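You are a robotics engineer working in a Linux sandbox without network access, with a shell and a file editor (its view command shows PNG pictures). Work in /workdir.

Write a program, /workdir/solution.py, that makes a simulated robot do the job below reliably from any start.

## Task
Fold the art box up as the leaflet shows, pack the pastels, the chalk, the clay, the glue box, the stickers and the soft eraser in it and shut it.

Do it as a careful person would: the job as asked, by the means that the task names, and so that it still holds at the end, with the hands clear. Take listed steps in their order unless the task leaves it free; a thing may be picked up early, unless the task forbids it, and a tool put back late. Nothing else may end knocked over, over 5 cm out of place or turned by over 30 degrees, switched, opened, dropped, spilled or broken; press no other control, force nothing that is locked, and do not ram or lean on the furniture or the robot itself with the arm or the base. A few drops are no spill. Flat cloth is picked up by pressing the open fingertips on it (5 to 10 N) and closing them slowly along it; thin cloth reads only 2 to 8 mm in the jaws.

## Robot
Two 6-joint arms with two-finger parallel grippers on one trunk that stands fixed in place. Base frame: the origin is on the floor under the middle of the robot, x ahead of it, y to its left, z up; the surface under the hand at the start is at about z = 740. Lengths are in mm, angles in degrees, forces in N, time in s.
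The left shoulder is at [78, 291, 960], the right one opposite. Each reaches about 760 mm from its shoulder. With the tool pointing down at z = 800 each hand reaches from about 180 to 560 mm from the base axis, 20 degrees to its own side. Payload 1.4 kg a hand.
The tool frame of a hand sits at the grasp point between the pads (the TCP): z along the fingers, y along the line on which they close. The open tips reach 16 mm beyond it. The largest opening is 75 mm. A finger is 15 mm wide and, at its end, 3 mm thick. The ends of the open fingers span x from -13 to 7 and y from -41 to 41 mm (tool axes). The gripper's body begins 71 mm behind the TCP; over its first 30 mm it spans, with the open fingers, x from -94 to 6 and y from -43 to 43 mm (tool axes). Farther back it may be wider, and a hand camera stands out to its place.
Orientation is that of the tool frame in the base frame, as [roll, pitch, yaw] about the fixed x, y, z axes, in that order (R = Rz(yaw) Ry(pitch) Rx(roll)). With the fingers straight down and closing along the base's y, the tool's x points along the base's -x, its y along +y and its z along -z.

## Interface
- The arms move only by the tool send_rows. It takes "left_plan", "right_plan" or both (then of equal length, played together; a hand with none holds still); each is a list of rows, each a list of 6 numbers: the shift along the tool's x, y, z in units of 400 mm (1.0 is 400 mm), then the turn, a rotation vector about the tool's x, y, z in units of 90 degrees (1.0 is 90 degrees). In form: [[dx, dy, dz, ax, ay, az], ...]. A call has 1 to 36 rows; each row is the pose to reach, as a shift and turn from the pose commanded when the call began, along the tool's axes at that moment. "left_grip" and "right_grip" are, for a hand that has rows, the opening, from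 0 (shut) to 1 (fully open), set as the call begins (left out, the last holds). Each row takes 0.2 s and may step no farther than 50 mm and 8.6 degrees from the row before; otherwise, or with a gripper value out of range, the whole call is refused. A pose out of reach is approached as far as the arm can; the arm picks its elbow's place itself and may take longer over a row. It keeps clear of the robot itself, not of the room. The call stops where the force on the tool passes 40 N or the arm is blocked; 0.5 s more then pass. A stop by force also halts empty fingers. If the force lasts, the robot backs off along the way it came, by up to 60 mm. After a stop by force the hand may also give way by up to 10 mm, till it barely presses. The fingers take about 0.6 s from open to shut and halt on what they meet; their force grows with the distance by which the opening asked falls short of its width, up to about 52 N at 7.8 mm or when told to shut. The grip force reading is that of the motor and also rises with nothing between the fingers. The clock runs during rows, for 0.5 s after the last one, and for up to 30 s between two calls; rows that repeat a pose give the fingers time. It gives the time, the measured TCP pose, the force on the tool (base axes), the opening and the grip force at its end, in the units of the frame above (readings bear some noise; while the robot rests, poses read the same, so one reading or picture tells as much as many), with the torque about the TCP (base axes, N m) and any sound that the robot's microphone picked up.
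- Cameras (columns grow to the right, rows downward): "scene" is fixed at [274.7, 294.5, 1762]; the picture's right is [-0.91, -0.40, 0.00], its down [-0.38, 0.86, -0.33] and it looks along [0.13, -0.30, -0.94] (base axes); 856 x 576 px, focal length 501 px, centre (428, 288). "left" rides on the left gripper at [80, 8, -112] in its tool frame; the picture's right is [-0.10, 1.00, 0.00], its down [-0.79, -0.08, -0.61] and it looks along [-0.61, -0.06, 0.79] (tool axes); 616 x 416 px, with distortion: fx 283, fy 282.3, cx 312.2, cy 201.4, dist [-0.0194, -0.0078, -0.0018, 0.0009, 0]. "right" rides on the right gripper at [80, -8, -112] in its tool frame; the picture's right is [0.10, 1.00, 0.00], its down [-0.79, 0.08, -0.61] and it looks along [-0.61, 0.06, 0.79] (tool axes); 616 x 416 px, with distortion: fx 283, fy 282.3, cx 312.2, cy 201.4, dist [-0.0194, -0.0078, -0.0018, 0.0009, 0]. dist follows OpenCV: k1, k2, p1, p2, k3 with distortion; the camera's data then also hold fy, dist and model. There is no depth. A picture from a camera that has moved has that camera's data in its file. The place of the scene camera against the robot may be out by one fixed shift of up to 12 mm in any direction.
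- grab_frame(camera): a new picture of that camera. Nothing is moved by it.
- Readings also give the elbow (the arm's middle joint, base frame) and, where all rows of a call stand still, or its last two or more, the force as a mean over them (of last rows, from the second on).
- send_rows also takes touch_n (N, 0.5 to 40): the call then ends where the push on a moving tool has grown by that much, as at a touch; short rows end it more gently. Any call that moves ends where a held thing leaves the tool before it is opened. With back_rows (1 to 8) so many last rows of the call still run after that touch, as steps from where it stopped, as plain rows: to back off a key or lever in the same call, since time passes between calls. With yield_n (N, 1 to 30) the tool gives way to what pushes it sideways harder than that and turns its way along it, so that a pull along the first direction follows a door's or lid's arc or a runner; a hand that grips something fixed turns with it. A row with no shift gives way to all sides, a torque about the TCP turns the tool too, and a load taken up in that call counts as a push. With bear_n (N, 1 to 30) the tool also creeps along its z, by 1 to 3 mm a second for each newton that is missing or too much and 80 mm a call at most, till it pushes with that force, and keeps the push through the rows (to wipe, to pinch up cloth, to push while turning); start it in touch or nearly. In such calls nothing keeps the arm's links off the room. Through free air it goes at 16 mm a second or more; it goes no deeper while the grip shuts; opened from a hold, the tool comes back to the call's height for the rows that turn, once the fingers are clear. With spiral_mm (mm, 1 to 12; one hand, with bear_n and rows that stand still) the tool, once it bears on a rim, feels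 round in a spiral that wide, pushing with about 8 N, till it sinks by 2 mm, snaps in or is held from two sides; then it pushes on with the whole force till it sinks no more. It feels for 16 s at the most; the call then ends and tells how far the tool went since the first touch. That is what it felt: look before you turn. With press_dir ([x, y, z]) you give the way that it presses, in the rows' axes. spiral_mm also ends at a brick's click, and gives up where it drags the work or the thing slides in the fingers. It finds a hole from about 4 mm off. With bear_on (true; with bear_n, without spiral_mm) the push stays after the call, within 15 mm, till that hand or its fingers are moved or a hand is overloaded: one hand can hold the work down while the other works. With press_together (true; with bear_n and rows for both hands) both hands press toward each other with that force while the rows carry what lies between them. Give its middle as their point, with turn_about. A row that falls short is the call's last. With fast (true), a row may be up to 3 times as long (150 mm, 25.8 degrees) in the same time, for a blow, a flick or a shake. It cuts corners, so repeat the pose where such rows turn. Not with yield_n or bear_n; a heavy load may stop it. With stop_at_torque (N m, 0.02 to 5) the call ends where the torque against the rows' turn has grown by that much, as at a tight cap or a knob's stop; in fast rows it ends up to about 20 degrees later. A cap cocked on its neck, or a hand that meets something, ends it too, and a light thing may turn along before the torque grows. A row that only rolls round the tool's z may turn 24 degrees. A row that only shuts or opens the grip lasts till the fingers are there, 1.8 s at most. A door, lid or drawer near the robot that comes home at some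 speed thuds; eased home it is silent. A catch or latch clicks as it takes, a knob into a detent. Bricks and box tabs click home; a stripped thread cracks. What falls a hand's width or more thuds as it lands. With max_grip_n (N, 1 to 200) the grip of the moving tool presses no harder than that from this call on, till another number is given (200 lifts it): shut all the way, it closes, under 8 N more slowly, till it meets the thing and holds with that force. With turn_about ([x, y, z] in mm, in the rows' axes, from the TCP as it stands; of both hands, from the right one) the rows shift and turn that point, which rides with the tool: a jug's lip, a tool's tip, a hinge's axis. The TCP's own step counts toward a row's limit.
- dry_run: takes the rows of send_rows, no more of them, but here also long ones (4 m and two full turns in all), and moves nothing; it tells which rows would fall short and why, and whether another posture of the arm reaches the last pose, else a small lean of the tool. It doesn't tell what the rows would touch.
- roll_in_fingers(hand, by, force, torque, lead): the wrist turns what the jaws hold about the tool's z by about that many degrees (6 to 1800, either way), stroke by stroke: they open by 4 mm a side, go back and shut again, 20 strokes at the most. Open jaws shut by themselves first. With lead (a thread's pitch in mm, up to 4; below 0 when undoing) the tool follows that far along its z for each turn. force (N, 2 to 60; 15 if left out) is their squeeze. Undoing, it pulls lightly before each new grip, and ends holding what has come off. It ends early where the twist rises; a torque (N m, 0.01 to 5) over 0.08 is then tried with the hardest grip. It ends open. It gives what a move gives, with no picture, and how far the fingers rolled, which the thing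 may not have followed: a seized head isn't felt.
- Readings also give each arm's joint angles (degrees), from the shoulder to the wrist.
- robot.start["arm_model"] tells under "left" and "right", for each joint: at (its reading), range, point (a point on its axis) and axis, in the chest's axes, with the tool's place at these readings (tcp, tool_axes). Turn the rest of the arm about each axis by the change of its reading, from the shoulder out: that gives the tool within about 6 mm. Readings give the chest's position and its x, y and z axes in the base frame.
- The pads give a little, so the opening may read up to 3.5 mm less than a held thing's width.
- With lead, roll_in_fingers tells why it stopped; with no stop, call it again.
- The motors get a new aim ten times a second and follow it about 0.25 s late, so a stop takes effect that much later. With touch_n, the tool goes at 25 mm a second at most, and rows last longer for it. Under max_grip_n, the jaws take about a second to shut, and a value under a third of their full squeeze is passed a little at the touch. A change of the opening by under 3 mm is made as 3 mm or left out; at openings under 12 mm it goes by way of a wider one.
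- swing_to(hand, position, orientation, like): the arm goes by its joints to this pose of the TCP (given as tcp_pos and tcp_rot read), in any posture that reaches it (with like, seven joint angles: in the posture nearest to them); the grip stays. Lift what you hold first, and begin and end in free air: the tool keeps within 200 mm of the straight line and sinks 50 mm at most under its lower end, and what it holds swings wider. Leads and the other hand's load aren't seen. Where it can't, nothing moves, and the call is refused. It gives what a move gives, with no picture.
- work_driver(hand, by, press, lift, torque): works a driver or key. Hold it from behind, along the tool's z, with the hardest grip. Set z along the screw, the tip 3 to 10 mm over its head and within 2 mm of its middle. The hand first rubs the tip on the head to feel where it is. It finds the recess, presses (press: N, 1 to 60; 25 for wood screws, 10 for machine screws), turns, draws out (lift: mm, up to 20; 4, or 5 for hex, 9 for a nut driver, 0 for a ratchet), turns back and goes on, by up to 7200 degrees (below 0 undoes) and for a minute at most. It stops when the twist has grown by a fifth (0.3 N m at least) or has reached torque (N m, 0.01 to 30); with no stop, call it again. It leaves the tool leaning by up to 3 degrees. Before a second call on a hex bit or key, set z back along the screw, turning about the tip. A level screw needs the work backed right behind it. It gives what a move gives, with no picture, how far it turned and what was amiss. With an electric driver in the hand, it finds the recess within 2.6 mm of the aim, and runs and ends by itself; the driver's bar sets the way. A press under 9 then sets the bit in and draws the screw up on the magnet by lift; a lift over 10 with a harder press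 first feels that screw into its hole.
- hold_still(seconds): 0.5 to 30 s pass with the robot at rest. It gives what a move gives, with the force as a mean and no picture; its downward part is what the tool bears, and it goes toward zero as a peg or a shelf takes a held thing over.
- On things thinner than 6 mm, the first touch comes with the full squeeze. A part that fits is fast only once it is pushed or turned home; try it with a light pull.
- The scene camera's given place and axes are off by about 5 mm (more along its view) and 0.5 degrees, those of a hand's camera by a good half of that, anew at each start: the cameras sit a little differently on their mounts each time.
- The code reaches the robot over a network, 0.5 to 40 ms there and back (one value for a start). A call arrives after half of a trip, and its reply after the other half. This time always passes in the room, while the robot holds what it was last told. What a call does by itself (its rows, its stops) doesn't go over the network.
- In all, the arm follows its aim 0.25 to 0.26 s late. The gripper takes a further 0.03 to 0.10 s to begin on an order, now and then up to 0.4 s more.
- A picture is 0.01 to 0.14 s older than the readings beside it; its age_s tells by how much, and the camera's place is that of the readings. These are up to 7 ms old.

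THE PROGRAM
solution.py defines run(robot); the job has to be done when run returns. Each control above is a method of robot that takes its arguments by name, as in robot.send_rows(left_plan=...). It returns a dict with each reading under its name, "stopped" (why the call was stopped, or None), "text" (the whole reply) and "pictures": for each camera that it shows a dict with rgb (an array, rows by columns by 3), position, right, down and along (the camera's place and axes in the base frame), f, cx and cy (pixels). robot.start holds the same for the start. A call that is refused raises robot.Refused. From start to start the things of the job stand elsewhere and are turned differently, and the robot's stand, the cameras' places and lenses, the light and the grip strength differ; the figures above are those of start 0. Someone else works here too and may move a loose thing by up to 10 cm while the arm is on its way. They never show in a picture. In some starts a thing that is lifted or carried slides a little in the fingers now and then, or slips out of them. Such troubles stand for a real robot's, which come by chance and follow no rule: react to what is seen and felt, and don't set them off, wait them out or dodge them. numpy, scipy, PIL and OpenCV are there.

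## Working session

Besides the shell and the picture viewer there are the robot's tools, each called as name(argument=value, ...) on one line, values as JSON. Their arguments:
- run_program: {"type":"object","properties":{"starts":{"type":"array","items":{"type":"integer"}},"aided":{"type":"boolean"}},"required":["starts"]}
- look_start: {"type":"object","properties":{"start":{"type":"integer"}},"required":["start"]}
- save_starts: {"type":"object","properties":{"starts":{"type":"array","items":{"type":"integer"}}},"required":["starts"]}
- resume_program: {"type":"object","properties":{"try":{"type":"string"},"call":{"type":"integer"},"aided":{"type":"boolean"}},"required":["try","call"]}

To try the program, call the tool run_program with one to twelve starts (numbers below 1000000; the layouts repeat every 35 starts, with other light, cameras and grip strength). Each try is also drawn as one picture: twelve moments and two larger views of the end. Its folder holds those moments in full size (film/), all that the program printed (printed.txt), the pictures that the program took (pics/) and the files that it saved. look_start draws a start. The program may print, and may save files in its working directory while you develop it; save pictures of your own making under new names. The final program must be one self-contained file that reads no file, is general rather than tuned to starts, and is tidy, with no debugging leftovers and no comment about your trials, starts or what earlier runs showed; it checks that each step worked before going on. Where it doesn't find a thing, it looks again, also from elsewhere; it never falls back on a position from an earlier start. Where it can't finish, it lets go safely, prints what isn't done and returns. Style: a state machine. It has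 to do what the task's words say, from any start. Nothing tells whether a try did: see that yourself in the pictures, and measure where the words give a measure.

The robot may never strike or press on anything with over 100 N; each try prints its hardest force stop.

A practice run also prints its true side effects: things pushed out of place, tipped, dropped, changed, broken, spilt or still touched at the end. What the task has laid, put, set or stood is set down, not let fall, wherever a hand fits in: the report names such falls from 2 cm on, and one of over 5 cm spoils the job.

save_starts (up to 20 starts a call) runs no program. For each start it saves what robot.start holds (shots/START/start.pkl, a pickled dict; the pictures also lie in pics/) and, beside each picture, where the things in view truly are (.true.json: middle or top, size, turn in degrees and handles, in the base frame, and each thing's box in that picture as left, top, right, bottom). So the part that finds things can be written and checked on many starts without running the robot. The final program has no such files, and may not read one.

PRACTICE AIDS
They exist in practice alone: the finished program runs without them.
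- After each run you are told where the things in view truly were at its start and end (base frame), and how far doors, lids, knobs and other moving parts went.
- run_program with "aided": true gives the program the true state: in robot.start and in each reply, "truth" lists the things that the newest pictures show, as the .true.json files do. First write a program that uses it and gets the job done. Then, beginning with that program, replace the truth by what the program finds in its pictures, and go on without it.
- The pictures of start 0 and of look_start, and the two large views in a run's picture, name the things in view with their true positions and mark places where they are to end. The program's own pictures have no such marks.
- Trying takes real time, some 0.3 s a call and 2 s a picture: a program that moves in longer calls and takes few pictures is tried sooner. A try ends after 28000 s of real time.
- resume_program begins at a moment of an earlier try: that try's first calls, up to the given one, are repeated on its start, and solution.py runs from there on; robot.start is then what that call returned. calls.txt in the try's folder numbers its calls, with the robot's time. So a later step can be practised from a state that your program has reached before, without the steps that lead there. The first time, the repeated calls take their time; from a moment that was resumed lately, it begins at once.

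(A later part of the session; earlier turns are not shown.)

```bash
cd /workdir; cat src/h_moves.py src/i_survey.py
```

```text
# ---------------------------------------------------------------- the hands' paths, in the box's frame

FRONT_GRIP = aim(DOWN, [-1, 0, 0])
FRONT_HOLD = tip_at([0, -83.2, 18], FRONT_GRIP)
REST = {'left': pose([330, 300, 960], FRONT_GRIP), 'right': pose([330, -300, 960], FRONT_GRIP)}


def placed(box):
    """The same box in its own frame."""
    return box.but(np.eye(4))


# One way to do something: at each step of its path the box's state, the jaws' opening and the other hand's pose.
Way = namedtuple('Way', 'worth states path openings partner', defaults=[None])


def poses_of(path):
    return np.array([step.pose for step in path])


def hand_down(heading=0, pitch=0, roll=0, spin=0):
    """Fingers down with the camera looking along heading; pitch tips them ahead and roll to the left."""
    return Rz(heading) @ Ry(-pitch) @ Rx(roll) @ Rz(spin) @ FRONT_GRIP


def press_path(x, y, R, force):
    """The fingertips come down on the card and hold it on the table."""
    T = tip_at([x, y, CARD / 2], R)
    return [Step(up(T, 40)), Step(up(T, 8)), Step(T), Step(T, (0, 0, -force))]


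HOOK_OPENING = 40
# lift of the card, lean, roll and heading of the hand, push along the card and across it, advance under the card
HOOK_SIDE = ((4, 8, -4, 8, 4.5, 0.5, 0), (4, 8, 25, 8, 4.5, 0.5, 0), (7, 18, 25, -3, 4.5, 0.7, 0),
             (15, 22, 25, -3, 4, 1, 3), (22, 35, 28, 0, 2, 1.5, 10), (25, 42, 28, 0, 0, 1.5, 28))
HOOK_FRONT = ((7, 8, -4, 8, 7, 1.5, 0), (7, 8, 25, 8, 7, 1.5, 0), (11, 18, 25, -3, 7, 2, 0), (22, 25, 20, -3, 5, 3, 5),
              (40, 30, 10, 0, 2, 3, 14), (65, 20, 0, 0, 0, 3, 18), (92, 0, 0, 0, 0, 3, 20))


def hook_path(edge, reach, stages):
    """One fingertip comes down beside an edge that lies on the table, bears on it, lifts it and slips under it.

    The frame edge lies on the table with x into the card, which turns about a crease that is reach away.
    """
    corner = (-7.3, -HOOK_OPENING / 2, TIP[2])

    def at(lift, lean, roll, heading, push, across, advance, height=0):
        R = Rz(heading) @ Ry(-lean) @ Rx(-roll) @ aim(DOWN, [0, 1, 0])
        radius = reach - advance
        T = tip_at([reach - radius * cos(lift), 0, radius * sin(lift) + height], R, corner)
        return Step(T, Ry(lift) @ [push, 0, across], corner).moved(edge)

    flat = (0, 8, -4, 8)
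    return [at(*flat, 0, 0, -10, 35), at(*flat, 0, 0, -8, 10), at(*flat, 0, 0, -8), at(*flat, 0, -3, -8),
            at(*flat, 0, -3, 0), at(*flat, stages[0][4], -3, 0)] + [at(*stage) for stage in stages]


def front_hook_path(along):
    return hook_path(pose([along, -196.6, -CARD / 2], Rz(90)), 110, HOOK_FRONT)


SIDE_HOOK = hook_path(pose([-154.3, 15, -CARD / 2]), 255.8, HOOK_SIDE)
SIDE_GRIP = pinch(24, -15, -28, -1)
CENTRING = pose([0, -18, 0])  # takes the middle of the jaws to the card that the hooking finger carries


def about_far(angle):
    """The motion that turns the blank up about the far side's crease."""
    return about([101.5, 0, 0], Ry(angle))


def turned_up(grip, angle):
    """The hand that holds the near side, with the blank turned up farther by an angle; the hand turns less."""
    return tip_at(app(about_far(angle) @ grip, TIP), Ry(angle / 3) @ grip[:3, :3])


@functools.cache
def far_press_ways():
    """The right hand's ways to hold the far side down while the left turns the blank up."""
    states = [Box(about_far(angle), {'far': angle}) for angle in (0, 0, 25, 47)]
    hook = [SIDE_HOOK[0].pose, SIDE_HOOK[7].pose, SIDE_HOOK[-1].pose, turned_up(SIDE_HOOK[-1].pose @ CENTRING, 27)]
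    return [Way(-pitch / 6 - abs(spin) / 30, states, press_path(126, -65, hand_down(heading, pitch, 0, spin), 18), [0] * 4, hook)
            for pitch, heading, spin in itertools.product((30, 38, 46, 54), (85, 65, 45, 25), range(-75, 76, 25))]


def carry_path(start, end):
    """The hand that holds the near side drags the blank between two places and folds that side."""
    stages = [(0, 75, 45), (0.25, 79, 41), (0.5, 83, 37), (0.75, 87, 33), (1, 90, 30), (1, 90, -2)]
    stages += [(1, angle, -3) for angle in (100, 110, 118)] + [(1, angle, -1) for angle in (105, 90, 72)]
    path = [up(Box(blend(start, end, part), {'near': angle})['near'] @ SIDE_GRIP, height) for part, angle, height in stages]
    return path + [path[-1] @ pose([0, 0, -50])]


def side_push_paths(box, side):
    """One finger raises a side by its edge, then pushes it far over so that it springs back upright."""
    box, out = placed(box), 1 if side == 'far' else -1
    start, opening = box.angles[side], 40

    def turned(angle):
        return (box.but(**{side: angle})[side] @ pinch(0, 0, -28 * out, -out))[:3, :3]

    finger = opening / 2 * np.sign(turned(90)[0, 1] * out)

    def by_edge(angle, turn, height, clear=0, force=0):
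        R, edge = turned(turn), app(box.but(**{side: angle})[side], [52.8, -20 * out, 0])
        point = (-3, finger, TIP[2] + (edge[2] + CARD / 2 - height) / R[2, 2])
        return Step(tip_at(edge + [clear * out, 0, 0], R, point), (-force * sin(turn) * out, 0, force * cos(turn)), point)

    def by_face(angle, force=0, u=42, n=-CARD / 2):
        face, point = box.but(**{side: angle})[side], (5, finger, TIP[2])
        return Step(tip_at(app(face, [u, -15 * out, n]), turned(90), point), face[:3, 2] * force, point)

    if start < 40:
        begin = by_edge(start, 80, 6, 10)
        way = [Step(up(begin.pose, 70)), begin, by_edge(start, 80, 5, 0, 2), by_edge(35, 80, 10, 0, 6),
               by_edge(50, 80, 17, 0, 8), by_edge(70, 85, 24, 0, 7), by_edge(88, 90, 32, 0, 6), by_face(100, 6, 34),
               by_face(112, 6, 34), by_face(95, 2, 34), by_edge(75, 90, 34), by_edge(58, 90, 34, 6)]
        start = 58
    else:
        begin = by_edge(start, 90, 34, 12)
        way = [Step(up(begin.pose, 45)), begin]
    way += [by_edge(min(start, 80), 90, 36), by_edge(80, 90, 42, 0, 1.5)]
    way += [by_face(*stage) for stage in ((92, 2.5), (105, 4), (120, 5.5), (135, 6.5), (145, 11), (155, 17), (165, 21))]
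    back = [by_face(*stage) for stage in ((150, 8), (135, 3), (120, 2), (105, 1), (92, 0))]
    return way, back + [by_face(84, n=-5), Step(up(by_face(84, n=-8).pose, 45))]


def roll_paths(box):
    """The inner finger rolls the inner wall over the ears; each path comes with the opening of the jaws."""
    box = placed(box)

    def at(front, roll, lean, opening, force=0, u=40, shift=(0, 0, 0)):
        wall, point = box.but(front=front, top=roll / 2, inner=roll / 2)['inner'], (-3, opening / 2 + 1.5, TIP[2])
        return Step(tip_at(app(wall, [u, 0, -3]) + shift, Rx(lean) @ FRONT_GRIP, point), wall[:3, 2] * force, point)

    start = box.angles['front']
    way = [at(start, 0, 30, 60, shift=(0, -32, 40)), at(start, 0, 30, 60, shift=(0, -30, -4)), at(start, 0, 30, 60)]
    way += [at(front, 0, 30, 60, force) for front, force in ((60, 1.5), (75, 2), (90, 3)) if front > start]
    way += [at(90, roll, lean, 60, 7) for roll, lean in ((15, 30), (30, 28), (45, 26), (60, 22), (75, 18), (90, 14), (105, 8))]
    return [(way, 60)] + [([at(90, roll, lean, w, 7)], w) for roll, lean, w in ((120, 0, 56), (135, -8, 50), (150, -14, 42))]


def clamp_step(depth, lean=0, force=0, y=-83.2):
    """The jaws that deep over the doubled front wall, leaning about its top."""
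    point = (0, 0, TIP[2] - depth)
    return Step(tip_at([0, y, 53], Rx(lean) @ FRONT_GRIP, point), (0, 0, -force), point)


FOLD_OPENING, FOLD_ENTRY = 44, 45
FLAP_GRIPS = [pinch(32, v, slant, camera) for v, slant in ((-50, -40), (0, -20), (0, 0), (0, 20), (50, 40)) for camera in (1, -1)]


def course(box, farthest, rest, floor=None):
    """The states of the box on its way to the farthest angles, and on to those at which it is let go."""
    def toward(first, angles, part):
        return first.but(**{name: first.angles[name] * (1 - part) + angle * part for name, angle in angles.items()})

    states = [toward(box, farthest, part) for part in np.linspace(0, 1, 13)]
    if floor is not None:
        states = [state.but(blend(box.floor, floor, min(k / 6, 1))) for k, state in enumerate(states)]
    return states + [toward(states[-1], rest, part) for part in np.linspace(0, 1, 6)[1:]]


def let_go_at(farthest):
    """Where to let go of a crease: a little before the angle to which it springs back."""
    return farthest / 2 + 16


def tilted(floor, angle):
    """The floor, turned up about its front edge."""
    return floor @ about([0, -88, -CARD / 2], Rx(angle))


def fold_way(panel, grip, worth, states):
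    """The hand slips over a panel and follows it through the states."""
    path, clear = [box[panel] @ grip for box in states], pose([0, 0, -FOLD_ENTRY])
    return Way(worth, states[:1] + states + states[-1:], steps([path[0] @ clear] + path + [path[-1] @ clear]),
               [FOLD_OPENING] * 2 + [3] * (len(states) - 1) + [25])


def ear_ways(box, ear, ends=(146, 140, 100, 85, 70)):
    """The ways to twist an ear in: all at once, or only part of the way."""
    box, upward = placed(box), np.sign(box[ear][2, 1])
    now = box.angles[ear]
    return [fold_way(ear, pinch(43, 7 * upward, slant * upward, camera), (end - 146) / 2 - lead / 4,
                     course(box.but(**{ear: now + lead}), {ear: end}, {ear: let_go_at(end)}))
            for slant in (78, 90, 105) for camera in (1, -1) for lead in (0, 10) for end in ends if end > now + 45]


FLOOR_PRESS = press_path(0, 78, aim([0.2, -0.7, -1], [0, 1, 0]), 20)


def sweep_way(box, ear, lean, camera):
    """One finger sweeps an ear round into the box, and the jaws press it flat on its side wall."""
    box = placed(box)
    side, end = np.sign(box[ear][:2, 3])
    R = aim([0, -sin(lean) * end, -cos(lean)], [0, camera * end, 0])
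    start = min(box.angles[ear], 20)
    stages = [(start, 24, 62)] + [(angle, 11, 62) for angle in np.linspace(start, 135, 9)]
    path = []
    for angle, clear, opening in stages:
        frame, point = box.but(**{ear: angle})[ear], (-7, np.sign(-side * R[0, 1]) * (opening / 2 + 5), TIP[2] - 18)
        push = 0.5 + max(angle, 0) / 150 if clear < 20 else 0
        path.append(Step(tip_at([*app(frame, [35, 0, -clear])[:2], 46], R, point), frame[:3, 2] * push, point))
    shut = tip_at([side * 100, end * 47, 28], R)
    angles, _, openings = zip(stages[0], *stages, (178, 0, 0), (90, 0, 40))
    return Way(lean * camera / 30, [box.but(**{ear: angle}) for angle in angles],
               [Step(up(path[0].pose, 55))] + path + [Step(shut), Step(up(shut, 60))], openings)


def sweep_ways(box, ear):
    return [sweep_way(box, ear, lean, camera) for lean in (0, 15, 30) for camera in (1, -1)]


# the back wall's and the lid's angles, the fingertips' distance from the lid's crease and from its face, their lean and push
LID_RAISING = ((45, 0, 142, 11, 60, 0.3), (60, 4, 135, 5, 60, 0.5), (70, 8, 110, 4, 58, 0.8), (80, 10, 85, 4, 56, 1),
               (90, 12, 70, 4, 55, 1.5))
LID_LOWERING = ((90, 22, 75, 4, 55, 1.8), (90, 35, 85, 4, 52, 1.9), (90, 50, 100, 4, 46, 1.9), (90, 63, 112, 3, 40, 1.9))
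LID_TUCKING = ((90, 70, 116, 3, 35, 5), (90, 78, 118, 3, 35, 8))
HORN_OPENING, HORN_LEANS = 21, (44, 20)


def lid_step(box, heading, back, lid, along, clear, lean, force):
    """The shut fingers push on the lid's outer face."""
    face = placed(box).but(back=back, lid=lid)['lid']
    return Step(tip_at(app(face, [along, 0, -clear]), Rz(heading) @ Rx(-lean) @ FRONT_GRIP), face[:3, 2] * force)


def horn_step(lean, depth=8, push=0, press=0):
    """The leaning jaws straddle the front wall: one finger stops the box, and the other is a shoehorn for the flap."""
    point = (0, HORN_OPENING / 2, TIP[2] - depth)
    return Step(tip_at([0, -78.4, 54.5], Rx(lean) @ FRONT_GRIP, point), (0, push, -press), point)


def closing_ways(box):
    """The left hand's ways to push the lid shut, with what the right hand does meanwhile."""
    ways, box = [], placed(box)
    stages = [(box.angles['back'], 0, 145, 22, 60, 0), *LID_RAISING, *LID_LOWERING, *LID_TUCKING, (90, 90, 118, 2, 35, 0)]
    states = [box.but(back=back, lid=lid) for back, lid, *_ in stages[:1] + stages]
    far, steep = (horn_step(lean).pose for lean in HORN_LEANS)
    partner = [FRONT_HOLD] * (2 + len(LID_RAISING)) + [far] * len(LID_LOWERING) + [steep] * len(LID_TUCKING) + [far @ pose([0, 0, -35])]
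    for heading in (0, -15, 15, -30, 30):
        path = [lid_step(box, heading, *stage) for stage in stages]
        ways.append(Way(-abs(heading) / 4, states, [Step(path[0].pose @ pose([0, 0, -45]))] + path, [0] * len(states), partner))
    return ways


FRONT_HOOKS = (0, 30, 60)


@functools.cache
def tray_ways(along):
    """What the right hand has to do to make the tray, while the left holds it: for each step, the ways of which it needs one."""
    flat = Box(np.eye(4))
    tray = flat.but(near=89, far=89, front=44)
    paths = [sum(side_push_paths(flat.but(far=20), 'far'), []), sum(side_push_paths(flat.but(near=62), 'near'), []),
             sum([path for path, _ in roll_paths(tray)], []) + [clamp_step(29, -13), clamp_step(36)], front_hook_path(along)]
    choices = [[Way(0, [flat] * len(path), path, [HOOK_OPENING] * len(path))] for path in paths]
    for ear in ('far_front_ear', 'near_front_ear'):
        choices += [ear_ways(tray.but(front=0, **{ear: now}), ear, [end]) for now, end in ((-38, 70), (45, 140))]
    return [[way._replace(partner=[FLOOR_PRESS[-1].pose] * len(way.path)) for way in ways] for ways in choices]


Grasp = namedtuple('Grasp', 'worth pose held width')  # the hand in the thing's frame as it comes, and as it holds it


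def grasps(size):
    """The ways to grip a lying thing from above."""
    found = []
    for turn, pitch, roll in itertools.product((0, 90, 180, 270), (0, -12, 12, -24, 24, -34, 34, -43, 43), (0, -7, 7, -14, 14)):
        width = size[1 - turn // 90 % 2]
        if width < 62 and width * abs(sin(roll)) < size[2] - 7:
            point = 0, 0, 3 + 7 * abs(sin(pitch)) + width / 2 * abs(sin(roll)) - size[2] / 2
            worth = -abs(pitch) / 5 - abs(roll) / 2 - (width - size[1]) / 8
            found.append(Grasp(worth, tip_at(point, hand_down(turn, pitch, roll)), tip_at(point, hand_down(turn, pitch)), width))
    return found


STANCES = ((0, 0), (-15, 0), (18, 0), (36, 0), (50, 90), (50, -90), (60, 90), (60, -90))  # pitch and spin


def pokes(arm, points, pitch, spin):
    """The shut fingers on each of some points, leaning away from the arm's shoulder by pitch."""
    return np.array([tip_at([x, y, z + 4 * abs(sin(pitch))], hand_down(bearing(np.subtract([x, y, z], arm.kin.base)), pitch, 0, spin))
                     for x, y, z in points])


def drag_path(poses, force):
    """The fingers come down on something, press on it and draw it along."""
    pull = force * (DOWN + 0.4 * unit(app(poses[-1], TIP) - app(poses[0], TIP) + 1e-6))
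    return steps([up(poses[0], 40), up(poses[0], 8), Step(poses[0], force * DOWN)] + [Step(T, pull) for T in poses[1:]])


# ---------------------------------------------------------------- looking round

# where the left hand stands to look round (x, y, heading, pitch); the right one stands opposite, but not as far out
STATIONS = ((330, 230, -55, 5), (350, 300, -5, 15), (340, 310, 40, 5), (260, 470, 15, 0), (320, 310, -10, -15))
MORE_STATIONS = ((430, 330, 25, 10), (440, 200, -20, 5), (280, 320, 70, -10), (400, 330, -40, -10))


class Lookout(Body):
    """Finds the box, the things and the table, and keeps track of them."""
    table = None

    def rest(self, arm):
        """Takes an arm out of the way, to its own side."""
        if gap(arm.goal, REST[arm.side]).max() > 1:
            self.travel(arm, REST[arm.side])

    def look_round(self, stations):
        """Pictures of the whole table, from both hands and from the scene camera."""
        views = []
        for x, y, heading, pitch in stations:
            for arm in (self.left, self.right):
                out, turn = (y, heading) if arm.name == 'left' or y < 400 else (330, 0)
                station = pose([x, -out * arm.kin.sign, 965], hand_down(-turn * arm.kin.sign, pitch))
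                if self.margin(arm, [station], 75)[0] > 0:
                    with contextlib.suppress(NoWay):
                        self.travel(arm, station, 75)
            views += [self.see(self.left.camera), self.see(self.right.camera)]
            views += [self.see(self.scene)] if abs(heading) > 5 else []
        return views

    def look_at_blank(self, arm, count=5):
        """Pictures of the blank's corners from postures that differ as much as they can."""
        random = np.random.default_rng(0)
        corners = [app(self.box.floor, [x, y, 0]) for x in (-110, 110) for y in (-120, 120)]
        poses = np.array([tip_at(corners[k % 4], hand_down(*random.uniform([-100, -30, -30], [100, 30, 30])),
                                 (-20, 0, random.uniform(130, 220))) for k in range(600)])
        poses = poses[self.margin(arm, poses, 75, touching=()) > 20]
        postures, chosen = arm.solve(poses)[0], []
        spacing = np.linalg.norm(postures - postures.mean(0), axis=1)
        for _ in range(min(count, len(poses))):
            chosen.append(spacing.argmax())
            spacing = np.linalg.norm(postures[:, None] - postures[chosen], axis=-1).min(1)
        views = []
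        while chosen:
            chosen.sort(key=lambda k: -np.linalg.norm(postures[k] - arm.q))
            self.travel(arm, poses[chosen.pop()])
            views.append(self.see(arm.camera))
        self.rest(arm)
        return views

    def look(self, doubt=ON_TABLE, earlier=(), **ranges):
        """Brings the box up to date from all three cameras; if its edges are not where they were, it is sought anew."""
        if doubt is not IN_HAND:
            self.box = self.box.but(on_table(*self.box.floor[:2, 3], yaw_of(self.box.floor)))
        self.views = [self.see(camera) for camera in (self.scene, self.left.camera, self.right.camera)] + list(earlier)
        box = track(self.box, self.views, ranges, doubt).box
        share = borne_out(box, self.views)
        if share < 0.55 and doubt is not IN_HAND:
            self.log('  lost', round(share, 2))
            for view in self.views:
                view.pose = view.expected()
            other = track(locate(self.box, self.views), self.views, ranges, 2.5 * ON_TABLE).box
            box = other if borne_out(other, self.views) > share + 0.1 else box
        self.box = box

    def vantage(self, arm, ranges, shun):
        """A pose, unlike those in shun, from which the hand's camera sees these panels wherever they are in their ranges."""
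        states = [self.box] + [self.box.but(**{name: ends[k] for name, ends in ranges.items()}) for k in (0, 1)]
        middle = np.mean([box.corners(name).mean(0) for box in states for name in ranges], 0)
        random = np.random.default_rng(len(shun))
        poses = np.array([tip_at(middle, hand_down(*random.uniform([-130, -25, -25], [130, 30, 25])),
                                 random.uniform([-20, -40, 90], [30, 40, 210])) for _ in range(300)])
        poses = poses[self.margin(arm, poses, 75, touching=()) > 15][:60]
        partner, view = self.other(arm), copy.copy(arm.camera.latest)
        centres, radii = partner.kin.balls(partner.q, partner.opening)

        def worth(T):
            view.pose, shares = T @ arm.camera.seat, []
            for box in states:
                edges = visible_edges(box, view, np.isin(NAMES, list(ranges)))
                rays, balls = edges.points - view.pose[:3, 3], centres - view.pose[:3, 3]
                along = np.clip(rays @ balls.T / (rays ** 2).sum(1, keepdims=True), 0, 1)
                clear = (np.linalg.norm(along[..., None] * rays[:, None] - balls, axis=-1) > radii + 12).all(1)
                shares += [np.sqrt((clear & (edges.panel == NAMES.index(name))).sum() / (RIM_PANEL == NAMES.index(name)).sum())
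                           for name in ranges]
            alike = sum(np.exp(-np.linalg.norm(view.pose[:3, 3] - other.pose[:3, 3]) / 80) for other in shun)
            return np.mean(shares) + min(shares) - alike - gap(T, arm.pose) @ [0.0005, 0.002]

        return max(poses, key=worth, default=arm.pose)

    def inspect(self, arm, doubt=ON_TABLE, **ranges):
        """Measures some creases with the help of a free hand, from one place after another till they are seen well."""
        earlier, expected = [], self.box.angles
        for _ in range(3):
            self.box = self.box.but(**expected)
            self.travel(arm, self.vantage(arm, ranges, earlier), 75)
            self.look(doubt, earlier, **ranges)
            earlier.append(arm.camera.latest)
            evidence = [support(self.box, self.views, np.isin(NAMES, name)) for name in ranges]
            self.log('  evidence', np.round(evidence).tolist())
            if all(found > max(0.5 * count, 8) for found, count in evidence):
                return

    def find_again(self, name, views):
        """Brings a thing up to date: from these pictures if it is near where it was, else by looking all round."""
        block, before = None, self.blocks.get(name)
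        if before is not None:
            near, level = np.linalg.norm(GRID - before.pose[:2, 3], axis=-1) < 150, before.pose[2, 3] - before.size[2] / 2 - TABLE
            block = find_thing(name, views, near, level) or (find_thing(name, views, near) if level > 5 else None)
        for stations in (STATIONS, MORE_STATIONS):
            if block is None:
                views = views + self.look_round(stations)
                block = find_thing(name, views) or find_thing(name, views, footprint(self.box), 22)
        if block is None:
            self.blocks.pop(name, None)
            raise Trouble(f'the {name} is not to be seen')
        self.blocks[name] = block

    def survey(self):
        for arm in (self.left, self.right):
            self.anchor(arm)
        views = self.look_round(STATIONS)
        self.record(views)
        blank = find_blank(views)
        if blank is None:
            views += self.look_round(MORE_STATIONS)
            blank = find_blank(views)
        if blank is None:
            raise Trouble('the flat box is not to be seen')
        if blank.floor[1, 1] < 0 and self.mirror == 1:
            self.reset(-1)
            return 'survey'
        self.box, self.blocks['table'] = blank, Table(views, blank, [])
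        views += self.look_at_blank(self.right) + self.look_at_blank(self.left)
        self.box = calibrate(blank, views, 2)[0]
        self.record(views)
        for stations in ((), MORE_STATIONS):
            if any(name not in self.blocks for name in THINGS):
                views += self.look_round(stations)
                found = {name: find_thing(name, views, ~footprint(self.box)) for name in THINGS}
                self.blocks.update({name: block for name, block in found.items() if block})
        self.table = self.blocks['table'] = Table(views, self.box, [self.blocks[name] for name in THINGS if name in self.blocks])
        self.record(views)
        return 'plan_work'
```

```bash
cd /workdir; cat src/j_work.py
```

```text
# ---------------------------------------------------------------- working on the box

class Worker(Lookout):
    """Plans and does the single moves on the box."""
    hold = None  # the right hand's pose in the box's frame while it holds the front wall
    pressing = False  # whether the left hand holds the floor down
    locked = False  # whether the front wall is locked

    def follow(self, arm, path, opening=None, **options):
        """Moves through steps that are given in the box's frame."""
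        self.go({arm: steps(path, self.box.floor)}, {} if opening is None else {arm: opening}, **options)

    def follow_both(self, left_path, right_path, openings=(), **options):
        self.go({self.left: steps(left_path, self.box.floor), self.right: steps(right_path, self.box.floor)}, openings, **options)

    def approach(self, arm, path, opening):
        self.travel(arm, self.box.floor @ steps(path)[0].pose, opening)

    def lift_off(self, arm, height=60):
        self.go({arm: [up(arm.pose, 5), up(arm.pose, height)]})

    def hold_down(self, arm, path, opening):
        self.approach(arm, path, opening)
        self.follow(arm, path[1], wait=1)
        self.follow(arm, path[2:], stride=5, wait=1)

    def hook(self, arm, path):
        self.approach(arm, path, HOOK_OPENING)
        self.follow(arm, path[1], wait=1)
        self.follow(arm, path[2:4], stride=5, wait=1)
        self.follow(arm, path[4:6], stride=5, wait=1)
        self.follow(arm, path[6:], stride=8, turn=5)

    def settle(self, arm, T):
        """Goes to a pose close by and takes out what the arm's friction leaves it short by."""
        self.go({arm: T}, stride=10, wait=1)
        miss = (T[:3, 3] - arm.pose[:3, 3]) * [1, 1, 0]
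        if np.linalg.norm(miss) > 1.5:
            self.go({arm: pose(miss) @ T}, wait=1)

    def drag(self, paths):
        """Draws something along the table under the shut fingers of one hand or both."""
        for arm, path in paths.items():
            self.travel(arm, path[0].pose, 0)
            self.settle(arm, path[1].pose)
        self.go({arm: path[2] for arm, path in paths.items()}, stride=5, wait=1)
        [self.rep('poked', arm) for arm in paths]
        self.go({arm: path[3:] for arm, path in paths.items()}, stride=10, turn=3, wait=2)
        [self.rep('drawn', arm) for arm in paths]
        self.go({arm: [up(arm.pose, 3), up(arm.pose, 40)] for arm in paths}, stride=8)

    def best_pokes(self, arm, floors, rows):
        """The poses of a hand that stays on one spot of the flat card as far as it can while the box goes through some places."""
        def flat_under(spot):
            return any(abs(self.box[name][2, 2]) > 0.995 and outside(self.box.corners(name)[:, :2], app(self.box.floor, spot)) < -10
                       for name in NAMES)

        best = -np.inf, []
        for spot, stance in itertools.product(filter(flat_under, itertools.product((0, -65, 65), rows, [CARD / 2])), STANCES):
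            points = np.array([app(floor, spot) for floor in floors])
            poses = pokes(arm, points, *stance)
            margins = np.minimum(self.margin(arm, poses, 0, skip=['partner']), self.table.depth(points) - 15)
            count = (margins > 6).cumprod().sum()
            worth = 30 * count + margins[:count].min(initial=20) + (abs(spot[1]) - abs(spot[0])) / 12 - abs(stance[0]) / 4
            best = max(best, (worth, poses[:count]), key=lambda pair: pair[0])
        return best[1]

    def plan_drag(self, place):
        """The places through which the box can be drawn toward a place, and the hands' poses. One hand alone cannot turn it."""
        here, front, back = self.box.floor, (-115, -55), (175, 230, 280)
        for goal, rows in ((place, {self.left: back, self.right: front}), (pose(place[:3, 3], here[:3, :3]), {self.right: front + (55,)})):
            floors = [blend(here, goal, part) for part in np.linspace(0, 1, 9)]
            poses = {arm: self.best_pokes(arm, floors, rows[arm]) for arm in rows}
            count = min(map(len, poses.values())) if len(rows) > 1 else min(len(poses[self.right]), 4)
            if count > 2:
                return floors[:count], {arm: path[:count] for arm, path in poses.items()}
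        raise NoWay('the hands cannot draw the box to its place')

    def drag_box(self, floors, poses, force):
        self.drag({arm: drag_path(path, force) for arm, path in poses.items()})
        self.box, self.pressing = self.box.but(floors[-1]), False
        self.look(2.5 * ON_TABLE)

    def hold_floor(self, place):
        """Holds the floor down with the left hand; a box that has strayed from its place is drawn back first."""
        if (gap(self.box.floor, place) > [35, 8]).any():
            self.lift_off(self.left, 70 * self.pressing)
            self.drag_box(*self.plan_drag(place), 10)
            self.rest(self.right)
        if not self.pressing:
            self.hold_down(self.left, FLOOR_PRESS, 60)
            self.pressing = True

    def hold_front(self):
        if self.hold is None:
            self.approach(self.right, up(FRONT_HOLD, 55), 28)
            self.follow(self.right, FRONT_HOLD, wait=1)
            self.grip(self.right, 0, max_grip_n=200)
            self.rep('front', self.right)
            if not 5 < self.right.opening < 14:
                raise Trouble('the front wall is not in the jaws')
            self.hold = FRONT_HOLD
        if self.pressing:
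            self.lift_off(self.left, 70)
            self.pressing = False

    def release_front(self):
        if self.hold is not None:
            self.grip(self.right, 30)
            self.lift_off(self.right, 55)
            self.hold = None

    def room_for(self, box):
        """The least room round a box."""
        rim = rim_of(box)[::4]
        return min([block.room(rim, 0).min() for block in (Block(pose(TRUNK.mean(0)), TRUNK[1] - TRUNK[0]), *self.blocks.values())])

    def places(self, wanted=None):
        """Where the box could be put, each place with its worth: the nearer to the wanted place or to where it is, the better."""
        here = self.box.floor
        grid = itertools.product(range(345, 496, 25), range(-155, 96, 25), range(-38, 46, 8)) if self.hold is not None else ()
        places = [T for T in itertools.starmap(on_table, grid) if self.table.depth(T[:3, 3]) > 70]
        if wanted is None:
            return [(0, here)] + [(-3 - gap(here, T) @ [0.02, 0.1], T) for T in places]
        return [(min(self.room_for(self.box.but(T)), 40) / 5 - gap(wanted, T) @ [0.1, 0.25], T) for T in [here] + places]

    def best_way(self, arm, ways, places=None):
        """The best of some ways to do a step: (worth, place for the box, way), or None."""
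        partner, options, best = self.other(arm), [], None
        costs, spots = map(np.array, zip(*places or [(0, self.box.floor)]))

        @functools.cache
        def free(k):
            return k == 0 or min(self.room_for(self.box.but(blend(self.box.floor, spots[k], part))) for part in (1, 0.7, 0.35)) > 12

        for way in ways:
            if self.hold is not None and way.partner is None:
                way = way._replace(partner=[box.floor @ self.hold for box in way.states])
            slack = arm.solve(spots[:, None] @ poses_of(way.path))[1].min(1)
            if way.partner:
                slack = np.minimum(slack, partner.solve(spots[:, None] @ np.array(way.partner))[1].min(1))
            options += [(way.worth + costs[k], min(slack[k], 12), k, way) for k in np.flatnonzero(slack > 2)]
        options = (option for option in sorted(options, key=lambda option: -option[0] - option[1]) if free(option[2]))
        for worth, margin, k, way in itertools.islice(options, 1500):
            least = max(2, best[0] - worth) if best else 2
            if best and margin <= least:
                break
            postures = arm.solve(spots[k] @ poses_of(way.path))[0]
            others = partner.solve(spots[k] @ np.array(way.partner))[0] if way.partner else [None] * len(postures)
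            for box, q, opening, other in list(zip(way.states, postures, way.openings, others))[::-1]:
                box = box.but(spots[k] @ box.floor)
                margin = min(margin, self.room(arm, q, opening, box, other, PANELS))
                if other is not None and margin > least:
                    margin = min(margin, self.room(partner, other, 20, touching=PANELS, skip=[*PANELS, 'partner']))
                if self.hold is not None and margin > least:
                    margin = min(margin, self.room_for(box))
                if margin <= least:
                    break
            else:
                best = worth + margin, spots[k], way
        return best

    def choose(self, arm, ways, wanted=None):
        """Chooses one of some ways to do a step and a place for the box, and takes the box there."""
        best = self.best_way(arm, ways, self.places(wanted))
        if best is None:
            raise NoWay(f'the {arm.name} hand cannot reach its work')
        worth, place, way = best
        self.log('plan', round(worth), *[(place[:2, 3].round(), round(yaw_of(place)))] * int(gap(place, self.box.floor).max() > 0.1))
        if gap(place, self.box.floor).max() > 0.1:
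            self.present(place)
        return way

    def present(self, place):
        """Slides the box to a place by its front wall, its back raised off the table."""
        lift = 12 if self.box.angles['back'] < 15 else 3
        self.travel(self.left, pose([330, 380, 960], FRONT_GRIP))
        self.go({self.right: [floor @ self.hold for floor in (tilted(self.box.floor, lift), tilted(place, lift), place)]},
                turn=5, wait=1)
        self.box = self.box.but(place)
        self.look(back=(-5, 60))

    def slip_over(self, arm, grip):
        self.travel(arm, grip @ pose([0, 0, -FOLD_ENTRY]), FOLD_OPENING)
        self.go({arm: grip}, wait=1)

    def fold(self, arm, panel, ways, dwell=0):
        """Grips a panel, takes the box through the states of one of the ways, and lets go.

        A crease that is folded right over is held there for dwell rows, so that it springs back less.
        """
        way = self.choose(arm, ways)
        grip = inv(way.states[1][panel]) @ way.path[1].pose
        states = [box.but(self.box.floor @ box.floor) for box in way.states[1:-1]]
        if gap(states[0].floor, self.box.floor)[1] > 5:
            self.go({self.right: states[0].floor @ self.hold}, turn=4, wait=1)
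            self.box = self.box.but(states[0].floor)
            self.look(IN_HAND, back=(-20, 10))

        def both(states):
            paths = {arm: [box[panel] @ grip for box in states]}
            return paths if self.hold is None else {**paths, self.right: [box.floor @ self.hold for box in states]}

        self.slip_over(arm, self.box[panel] @ grip)
        self.go(both(states[:1]), {arm: 0}, wait=3, max_grip_n=200)
        self.rep('grip', arm)
        self.go(both(states[1:13]), wait=1 + dwell * (states[12].angles[panel] > 135))
        self.rep('bent', arm)
        self.go(both(states[13:]), wait=1)
        self.box = states[-1]
        self.grip(arm, 12, 2)
        self.grip(arm, 25, 1)
        self.go({arm: arm.goal @ pose([0, 0, -FOLD_ENTRY])})

    def sweep(self, arm, way):
        self.approach(arm, way.path, way.openings[0])
        self.follow(arm, way.path[1], wait=1)
        for opening, stage in itertools.groupby(zip(way.openings[2:], way.path[2:]), key=lambda pair: pair[0]):
            self.follow(arm, [step for _, step in stage], opening, stride=10, wait=0 if opening else 2, max_grip_n=200)
            self.rep(f'swept {opening}', arm)


# ---------------------------------------------------------------- moving things

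GRIP_FORCE, OVER_WALLS = 12, 62
Load = namedtuple('Load', 'name pose size')  # what a hand carries, with its pose in the tool frame


class Mover(Worker):
    """Picks things up and sets them down."""

    def thing_margin(self, arm, poses, opening, name):
        """The margins of a hand that works on a thing while the other one rests."""
        partner = self.other(arm)
        return self.margin(arm, poses, opening, other=partner.solve(REST[partner.side])[0], touching=['floor'], skip=[name])

    def plan_move(self, name, targets, block=None):
        """The best arm, grasp and target (worth, pose) for moving a thing; None if there is none."""
        if not targets:
            return None
        block, best = block or self.blocks[name], (-np.inf, None)
        choices, (worths, goals) = grasps(block.size), map(np.array, zip(*targets))
        for arm in (self.left, self.right):
            def margins(poses, openings, height):
                return np.minimum(np.min([self.thing_margin(arm, up(poses, h), openings, name) for h in (0, height / 2, height)], 0), 8)

            picks = margins(block.pose @ np.array([g.pose for g in choices]), [min(g.width + 26, 75) for g in choices], 40)
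            for grasp, margin in sorted(zip(choices, picks), key=lambda pair: -pair[0].worth - pair[1]):
                if margin > 2 and grasp.worth + margin + worths.max() + 8 > best[0]:
                    puts = margins(goals @ grasp.held, grasp.width + 8, OVER_WALLS)
                    scores = np.where(puts > 0, grasp.worth + margin + worths + puts, -np.inf)
                    best = max(best, (scores.max(), (arm, grasp, goals[scores.argmax()])), key=lambda pair: pair[0])
        return best[1]

    def plan_draw(self, name, targets):
        """The best way (arm, where the thing ends, the hand's poses) to draw a thing to where it can be picked up, or None."""
        block, options = self.blocks[name], []
        others = [other.room for key, other in self.blocks.items() if key != name] + [functools.partial(self.box.room, skip=['floor'])]
        outline = block.outline()
        crowding = min([room(outline, 0).min() for room in others] + [self.table.depth(outline).min() - 10])
        arm = min((self.left, self.right), key=lambda arm: np.linalg.norm(block.pose[:3, 3] - arm.kin.base))
        toward = unit((arm.kin.base - block.pose[:3, 3]) * [1, 1, 0])
        handles = [(0, 0), np.clip(30 * toward @ block.pose[:3, :2], *np.outer([-1, 1], np.divide(block.size[:2], 2) - 12))]

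        def awkward(point):
            return abs(np.linalg.norm((point - arm.kin.base)[:2]) - 420) / 12

        for turn, length in itertools.product(range(0, 360, 20), (25, 60, 100, 140, 180)):
            shifts = np.linspace(0, length, 7)[:, None] * (Rz(turn) @ toward)
            swept, end = outline + shifts[1:, None], Block(pose(shifts[-1]) @ block.pose, block.size)
            rooms = np.min([room(swept, 0) for room in others] + [self.table.depth(swept) - 10], (0, 2))
            if rooms.min() > min(10, crowding - 1):
                options.append((min(rooms[-1], 40) / 3 + min(rooms.min(), 25) / 3 - awkward(end.pose[:3, 3]) - length / 50, shifts, end))
        fallback = None
        for _, shifts, end in sorted(options, key=lambda option: -option[0])[:40]:
            ways = [(-abs(stance[0]) / 6 - np.linalg.norm(handle) / 4, pokes(arm, app(block.pose, [*handle, block.size[2] / 2]) + shifts, *stance))
                    for handle in handles for stance in STANCES]
            ways = [(worth, self.thing_margin(arm, poses, 0, name).min(), poses) for worth, poses in ways]
            _, margin, poses = max(ways, key=lambda way: (way[1] > 3, way[0] + min(way[1], 15)))
            if margin > 3 and self.plan_move(name, targets, end):
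                return arm, end, poses
            if margin > 3 and awkward(end.pose[:3, 3]) < awkward(block.pose[:3, 3]) - 3:
                fallback = fallback or (arm, end, poses)
        return fallback

    def hover(self, arm, T, opening):
        """Goes to where the hand's camera sees what lies at a grasp, and takes pictures."""
        poses = np.array([T @ pose([0, 0, -back]) for back in range(120, 39, -20)])
        self.travel(arm, poses[np.argmax(np.minimum(self.margin(arm, poses, opening), 8))], opening)
        return [self.see(arm.camera), self.see(self.scene)]

    def still_there(self, arm, name, T):
        """Looks at a thing from over a pose, and tells whether it lies as it was thought to."""
        before = self.blocks[name]
        self.rest(self.other(arm))
        self.find_again(name, self.hover(arm, T, 75))
        block = self.blocks[name] = self.blocks[name].aligned(before)
        self.log('  pick', name, arm.side, gap(block.pose, before.pose))
        return block.size == before.size and (gap(block.pose, before.pose) < [8, 8]).all()

    def draw(self, name, arm, end, poses):
        before = self.blocks[name]
        if self.still_there(arm, name, poses[0]):
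            self.drag({arm: drag_path(pose(self.blocks[name].pose[:3, 3] - before.pose[:3, 3]) @ poses, 6)})
            self.blocks[name] = end
            self.find_again(name, self.hover(arm, poses[-1], 75))
            self.log('  drawn', name, gap(self.blocks[name].aligned(end).pose, end.pose))

    def grasp(self, name, arm, grasp):
        """Tries to pick a thing up, and tells whether it is in the hand."""
        if not self.still_there(arm, name, self.blocks[name].pose @ grasp.pose):
            return False
        T = self.blocks[name].pose @ grasp.pose
        self.travel(arm, up(T, 32), min(grasp.width + 26, 75))
        self.settle(arm, T)
        self.rep('at ' + name, arm)
        if arm.pose[2, 3] < T[2, 3] + 7:
            self.grip(arm, 0, 6, max_grip_n=GRIP_FORCE)
        if abs(arm.opening - grasp.width + 1.5) < 5:
            arm.load = Load(name, inv(grasp.held), self.blocks.pop(name).size)
        else:
            self.grip(arm, min(grasp.width + 26, 75))
        self.go({arm: [up(T, 15), up(T, 40)]}, stride=10)
        self.rep('lifted', arm)
        return arm.load is not None

    def pick(self, name, targets):
        """Picks a thing up, after drawing it nearer if need be. Gives the arm, the grasp and the target, or None."""
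        for _ in range(7):
            plan = self.plan_move(name, targets)
            if plan is None:
                plan = self.plan_draw(name, targets)
                if plan is None:
                    return None
                self.log('draw', name, self.blocks[name].pose[:2, 3].round(), plan[1].pose[:2, 3].round())
                self.draw(name, *plan)
            elif self.grasp(name, *plan[:2]):
                return plan
        raise Trouble(f'the {name} does not come into the hand')

    def move_thing(self, name, targets):
        """Takes a thing to one of the targets and looks where it lies; False if there is no way to."""
        plan = self.pick(name, targets)
        if plan is None:
            return False
        arm, grasp, target = plan
        T, size = target @ grasp.held, arm.load.size
        self.travel(arm, up(T, OVER_WALLS))
        self.settle(arm, up(T, 12))
        self.go({arm: Step(pose((T[:3, 3] - arm.pose[:3, 3]) * [0.5, 0.5, 0]) @ T, (0, 0, -2))}, stride=4, wait=1)
        self.rep('put', arm)
        self.grip(arm, grasp.width + 8)
        arm.load, self.blocks[name] = None, Block(target, size)
        self.go({arm: [up(T, 20), up(T, OVER_WALLS)]}, stride=12)
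        self.find_again(name, self.hover(arm, T, 75))
        self.log('  put', name, gap(self.blocks[name].aligned(Block(target, size)).pose, target))
        return True

    def free_spots(self, name, boxes):
        """The best places (worth, pose) on the table for a thing, clear of the other things and of the box in these states."""
        block = self.blocks[name]
        radius = np.hypot(*block.size[:2]) / 2
        spots = np.array(list(itertools.product(range(250, 541, 20), range(-500, 521, 20), [TABLE + block.size[2] / 2])))
        room = np.min([other.room(spots, radius + 25 * (key == 'table')) for key, other in self.blocks.items() if key != name]
                      + [box.room(spots, radius + 10) for box in boxes] + [self.table.depth(spots) - radius + 20], 0)
        worth = np.minimum(room, 40) / 4 - np.linalg.norm(spots - block.pose[:3, 3], axis=1) / 60
        return [(worth[k], pose(spots[k], Rz(yaw))) for k in np.argsort(-worth)[:40] if room[k] > 20 for yaw in range(0, 360, 90)]

    def park(self, name, boxes):
        if not self.move_thing(name, self.free_spots(name, boxes)):
            raise Trouble(f'the {name} cannot be moved to a better place')

    def let_go(self, arm):
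        """Frees a hand after trouble: what it carries is set down where it is, and it backs away."""
        load, arm.load = arm.load, None
        if load is not None:
            T = arm.pose @ load.pose
            self.blocks[load.name] = Block(pose([*T[:2, 3], TABLE + load.size[2] / 2], Rz(yaw_of(T))), load.size)
            if arm.opening > 20 and 'left the tool' not in str(self.reply['stopped']):
                with contextlib.suppress(Trouble):
                    self.go({arm: up(arm.pose, self.blocks[load.name].pose[2, 3] - T[2, 3])}, touch_n=6)
        with contextlib.suppress(Trouble):
            self.go({arm: arm.pose}, {arm: min(arm.opening + 20, 75)}, wait=3, max_grip_n=200)
            if arm.pose[2, 3] < TABLE + 130:
                ways = np.array([up(arm.pose @ pose([0, 0, -back]), 60 - back) for back in (60, 40, 20, 0)])
                self.go({arm: ways[np.argmax(np.minimum(self.margin(arm, ways, arm.opening, touching=()), 10))]}, stride=12)
        return load
```

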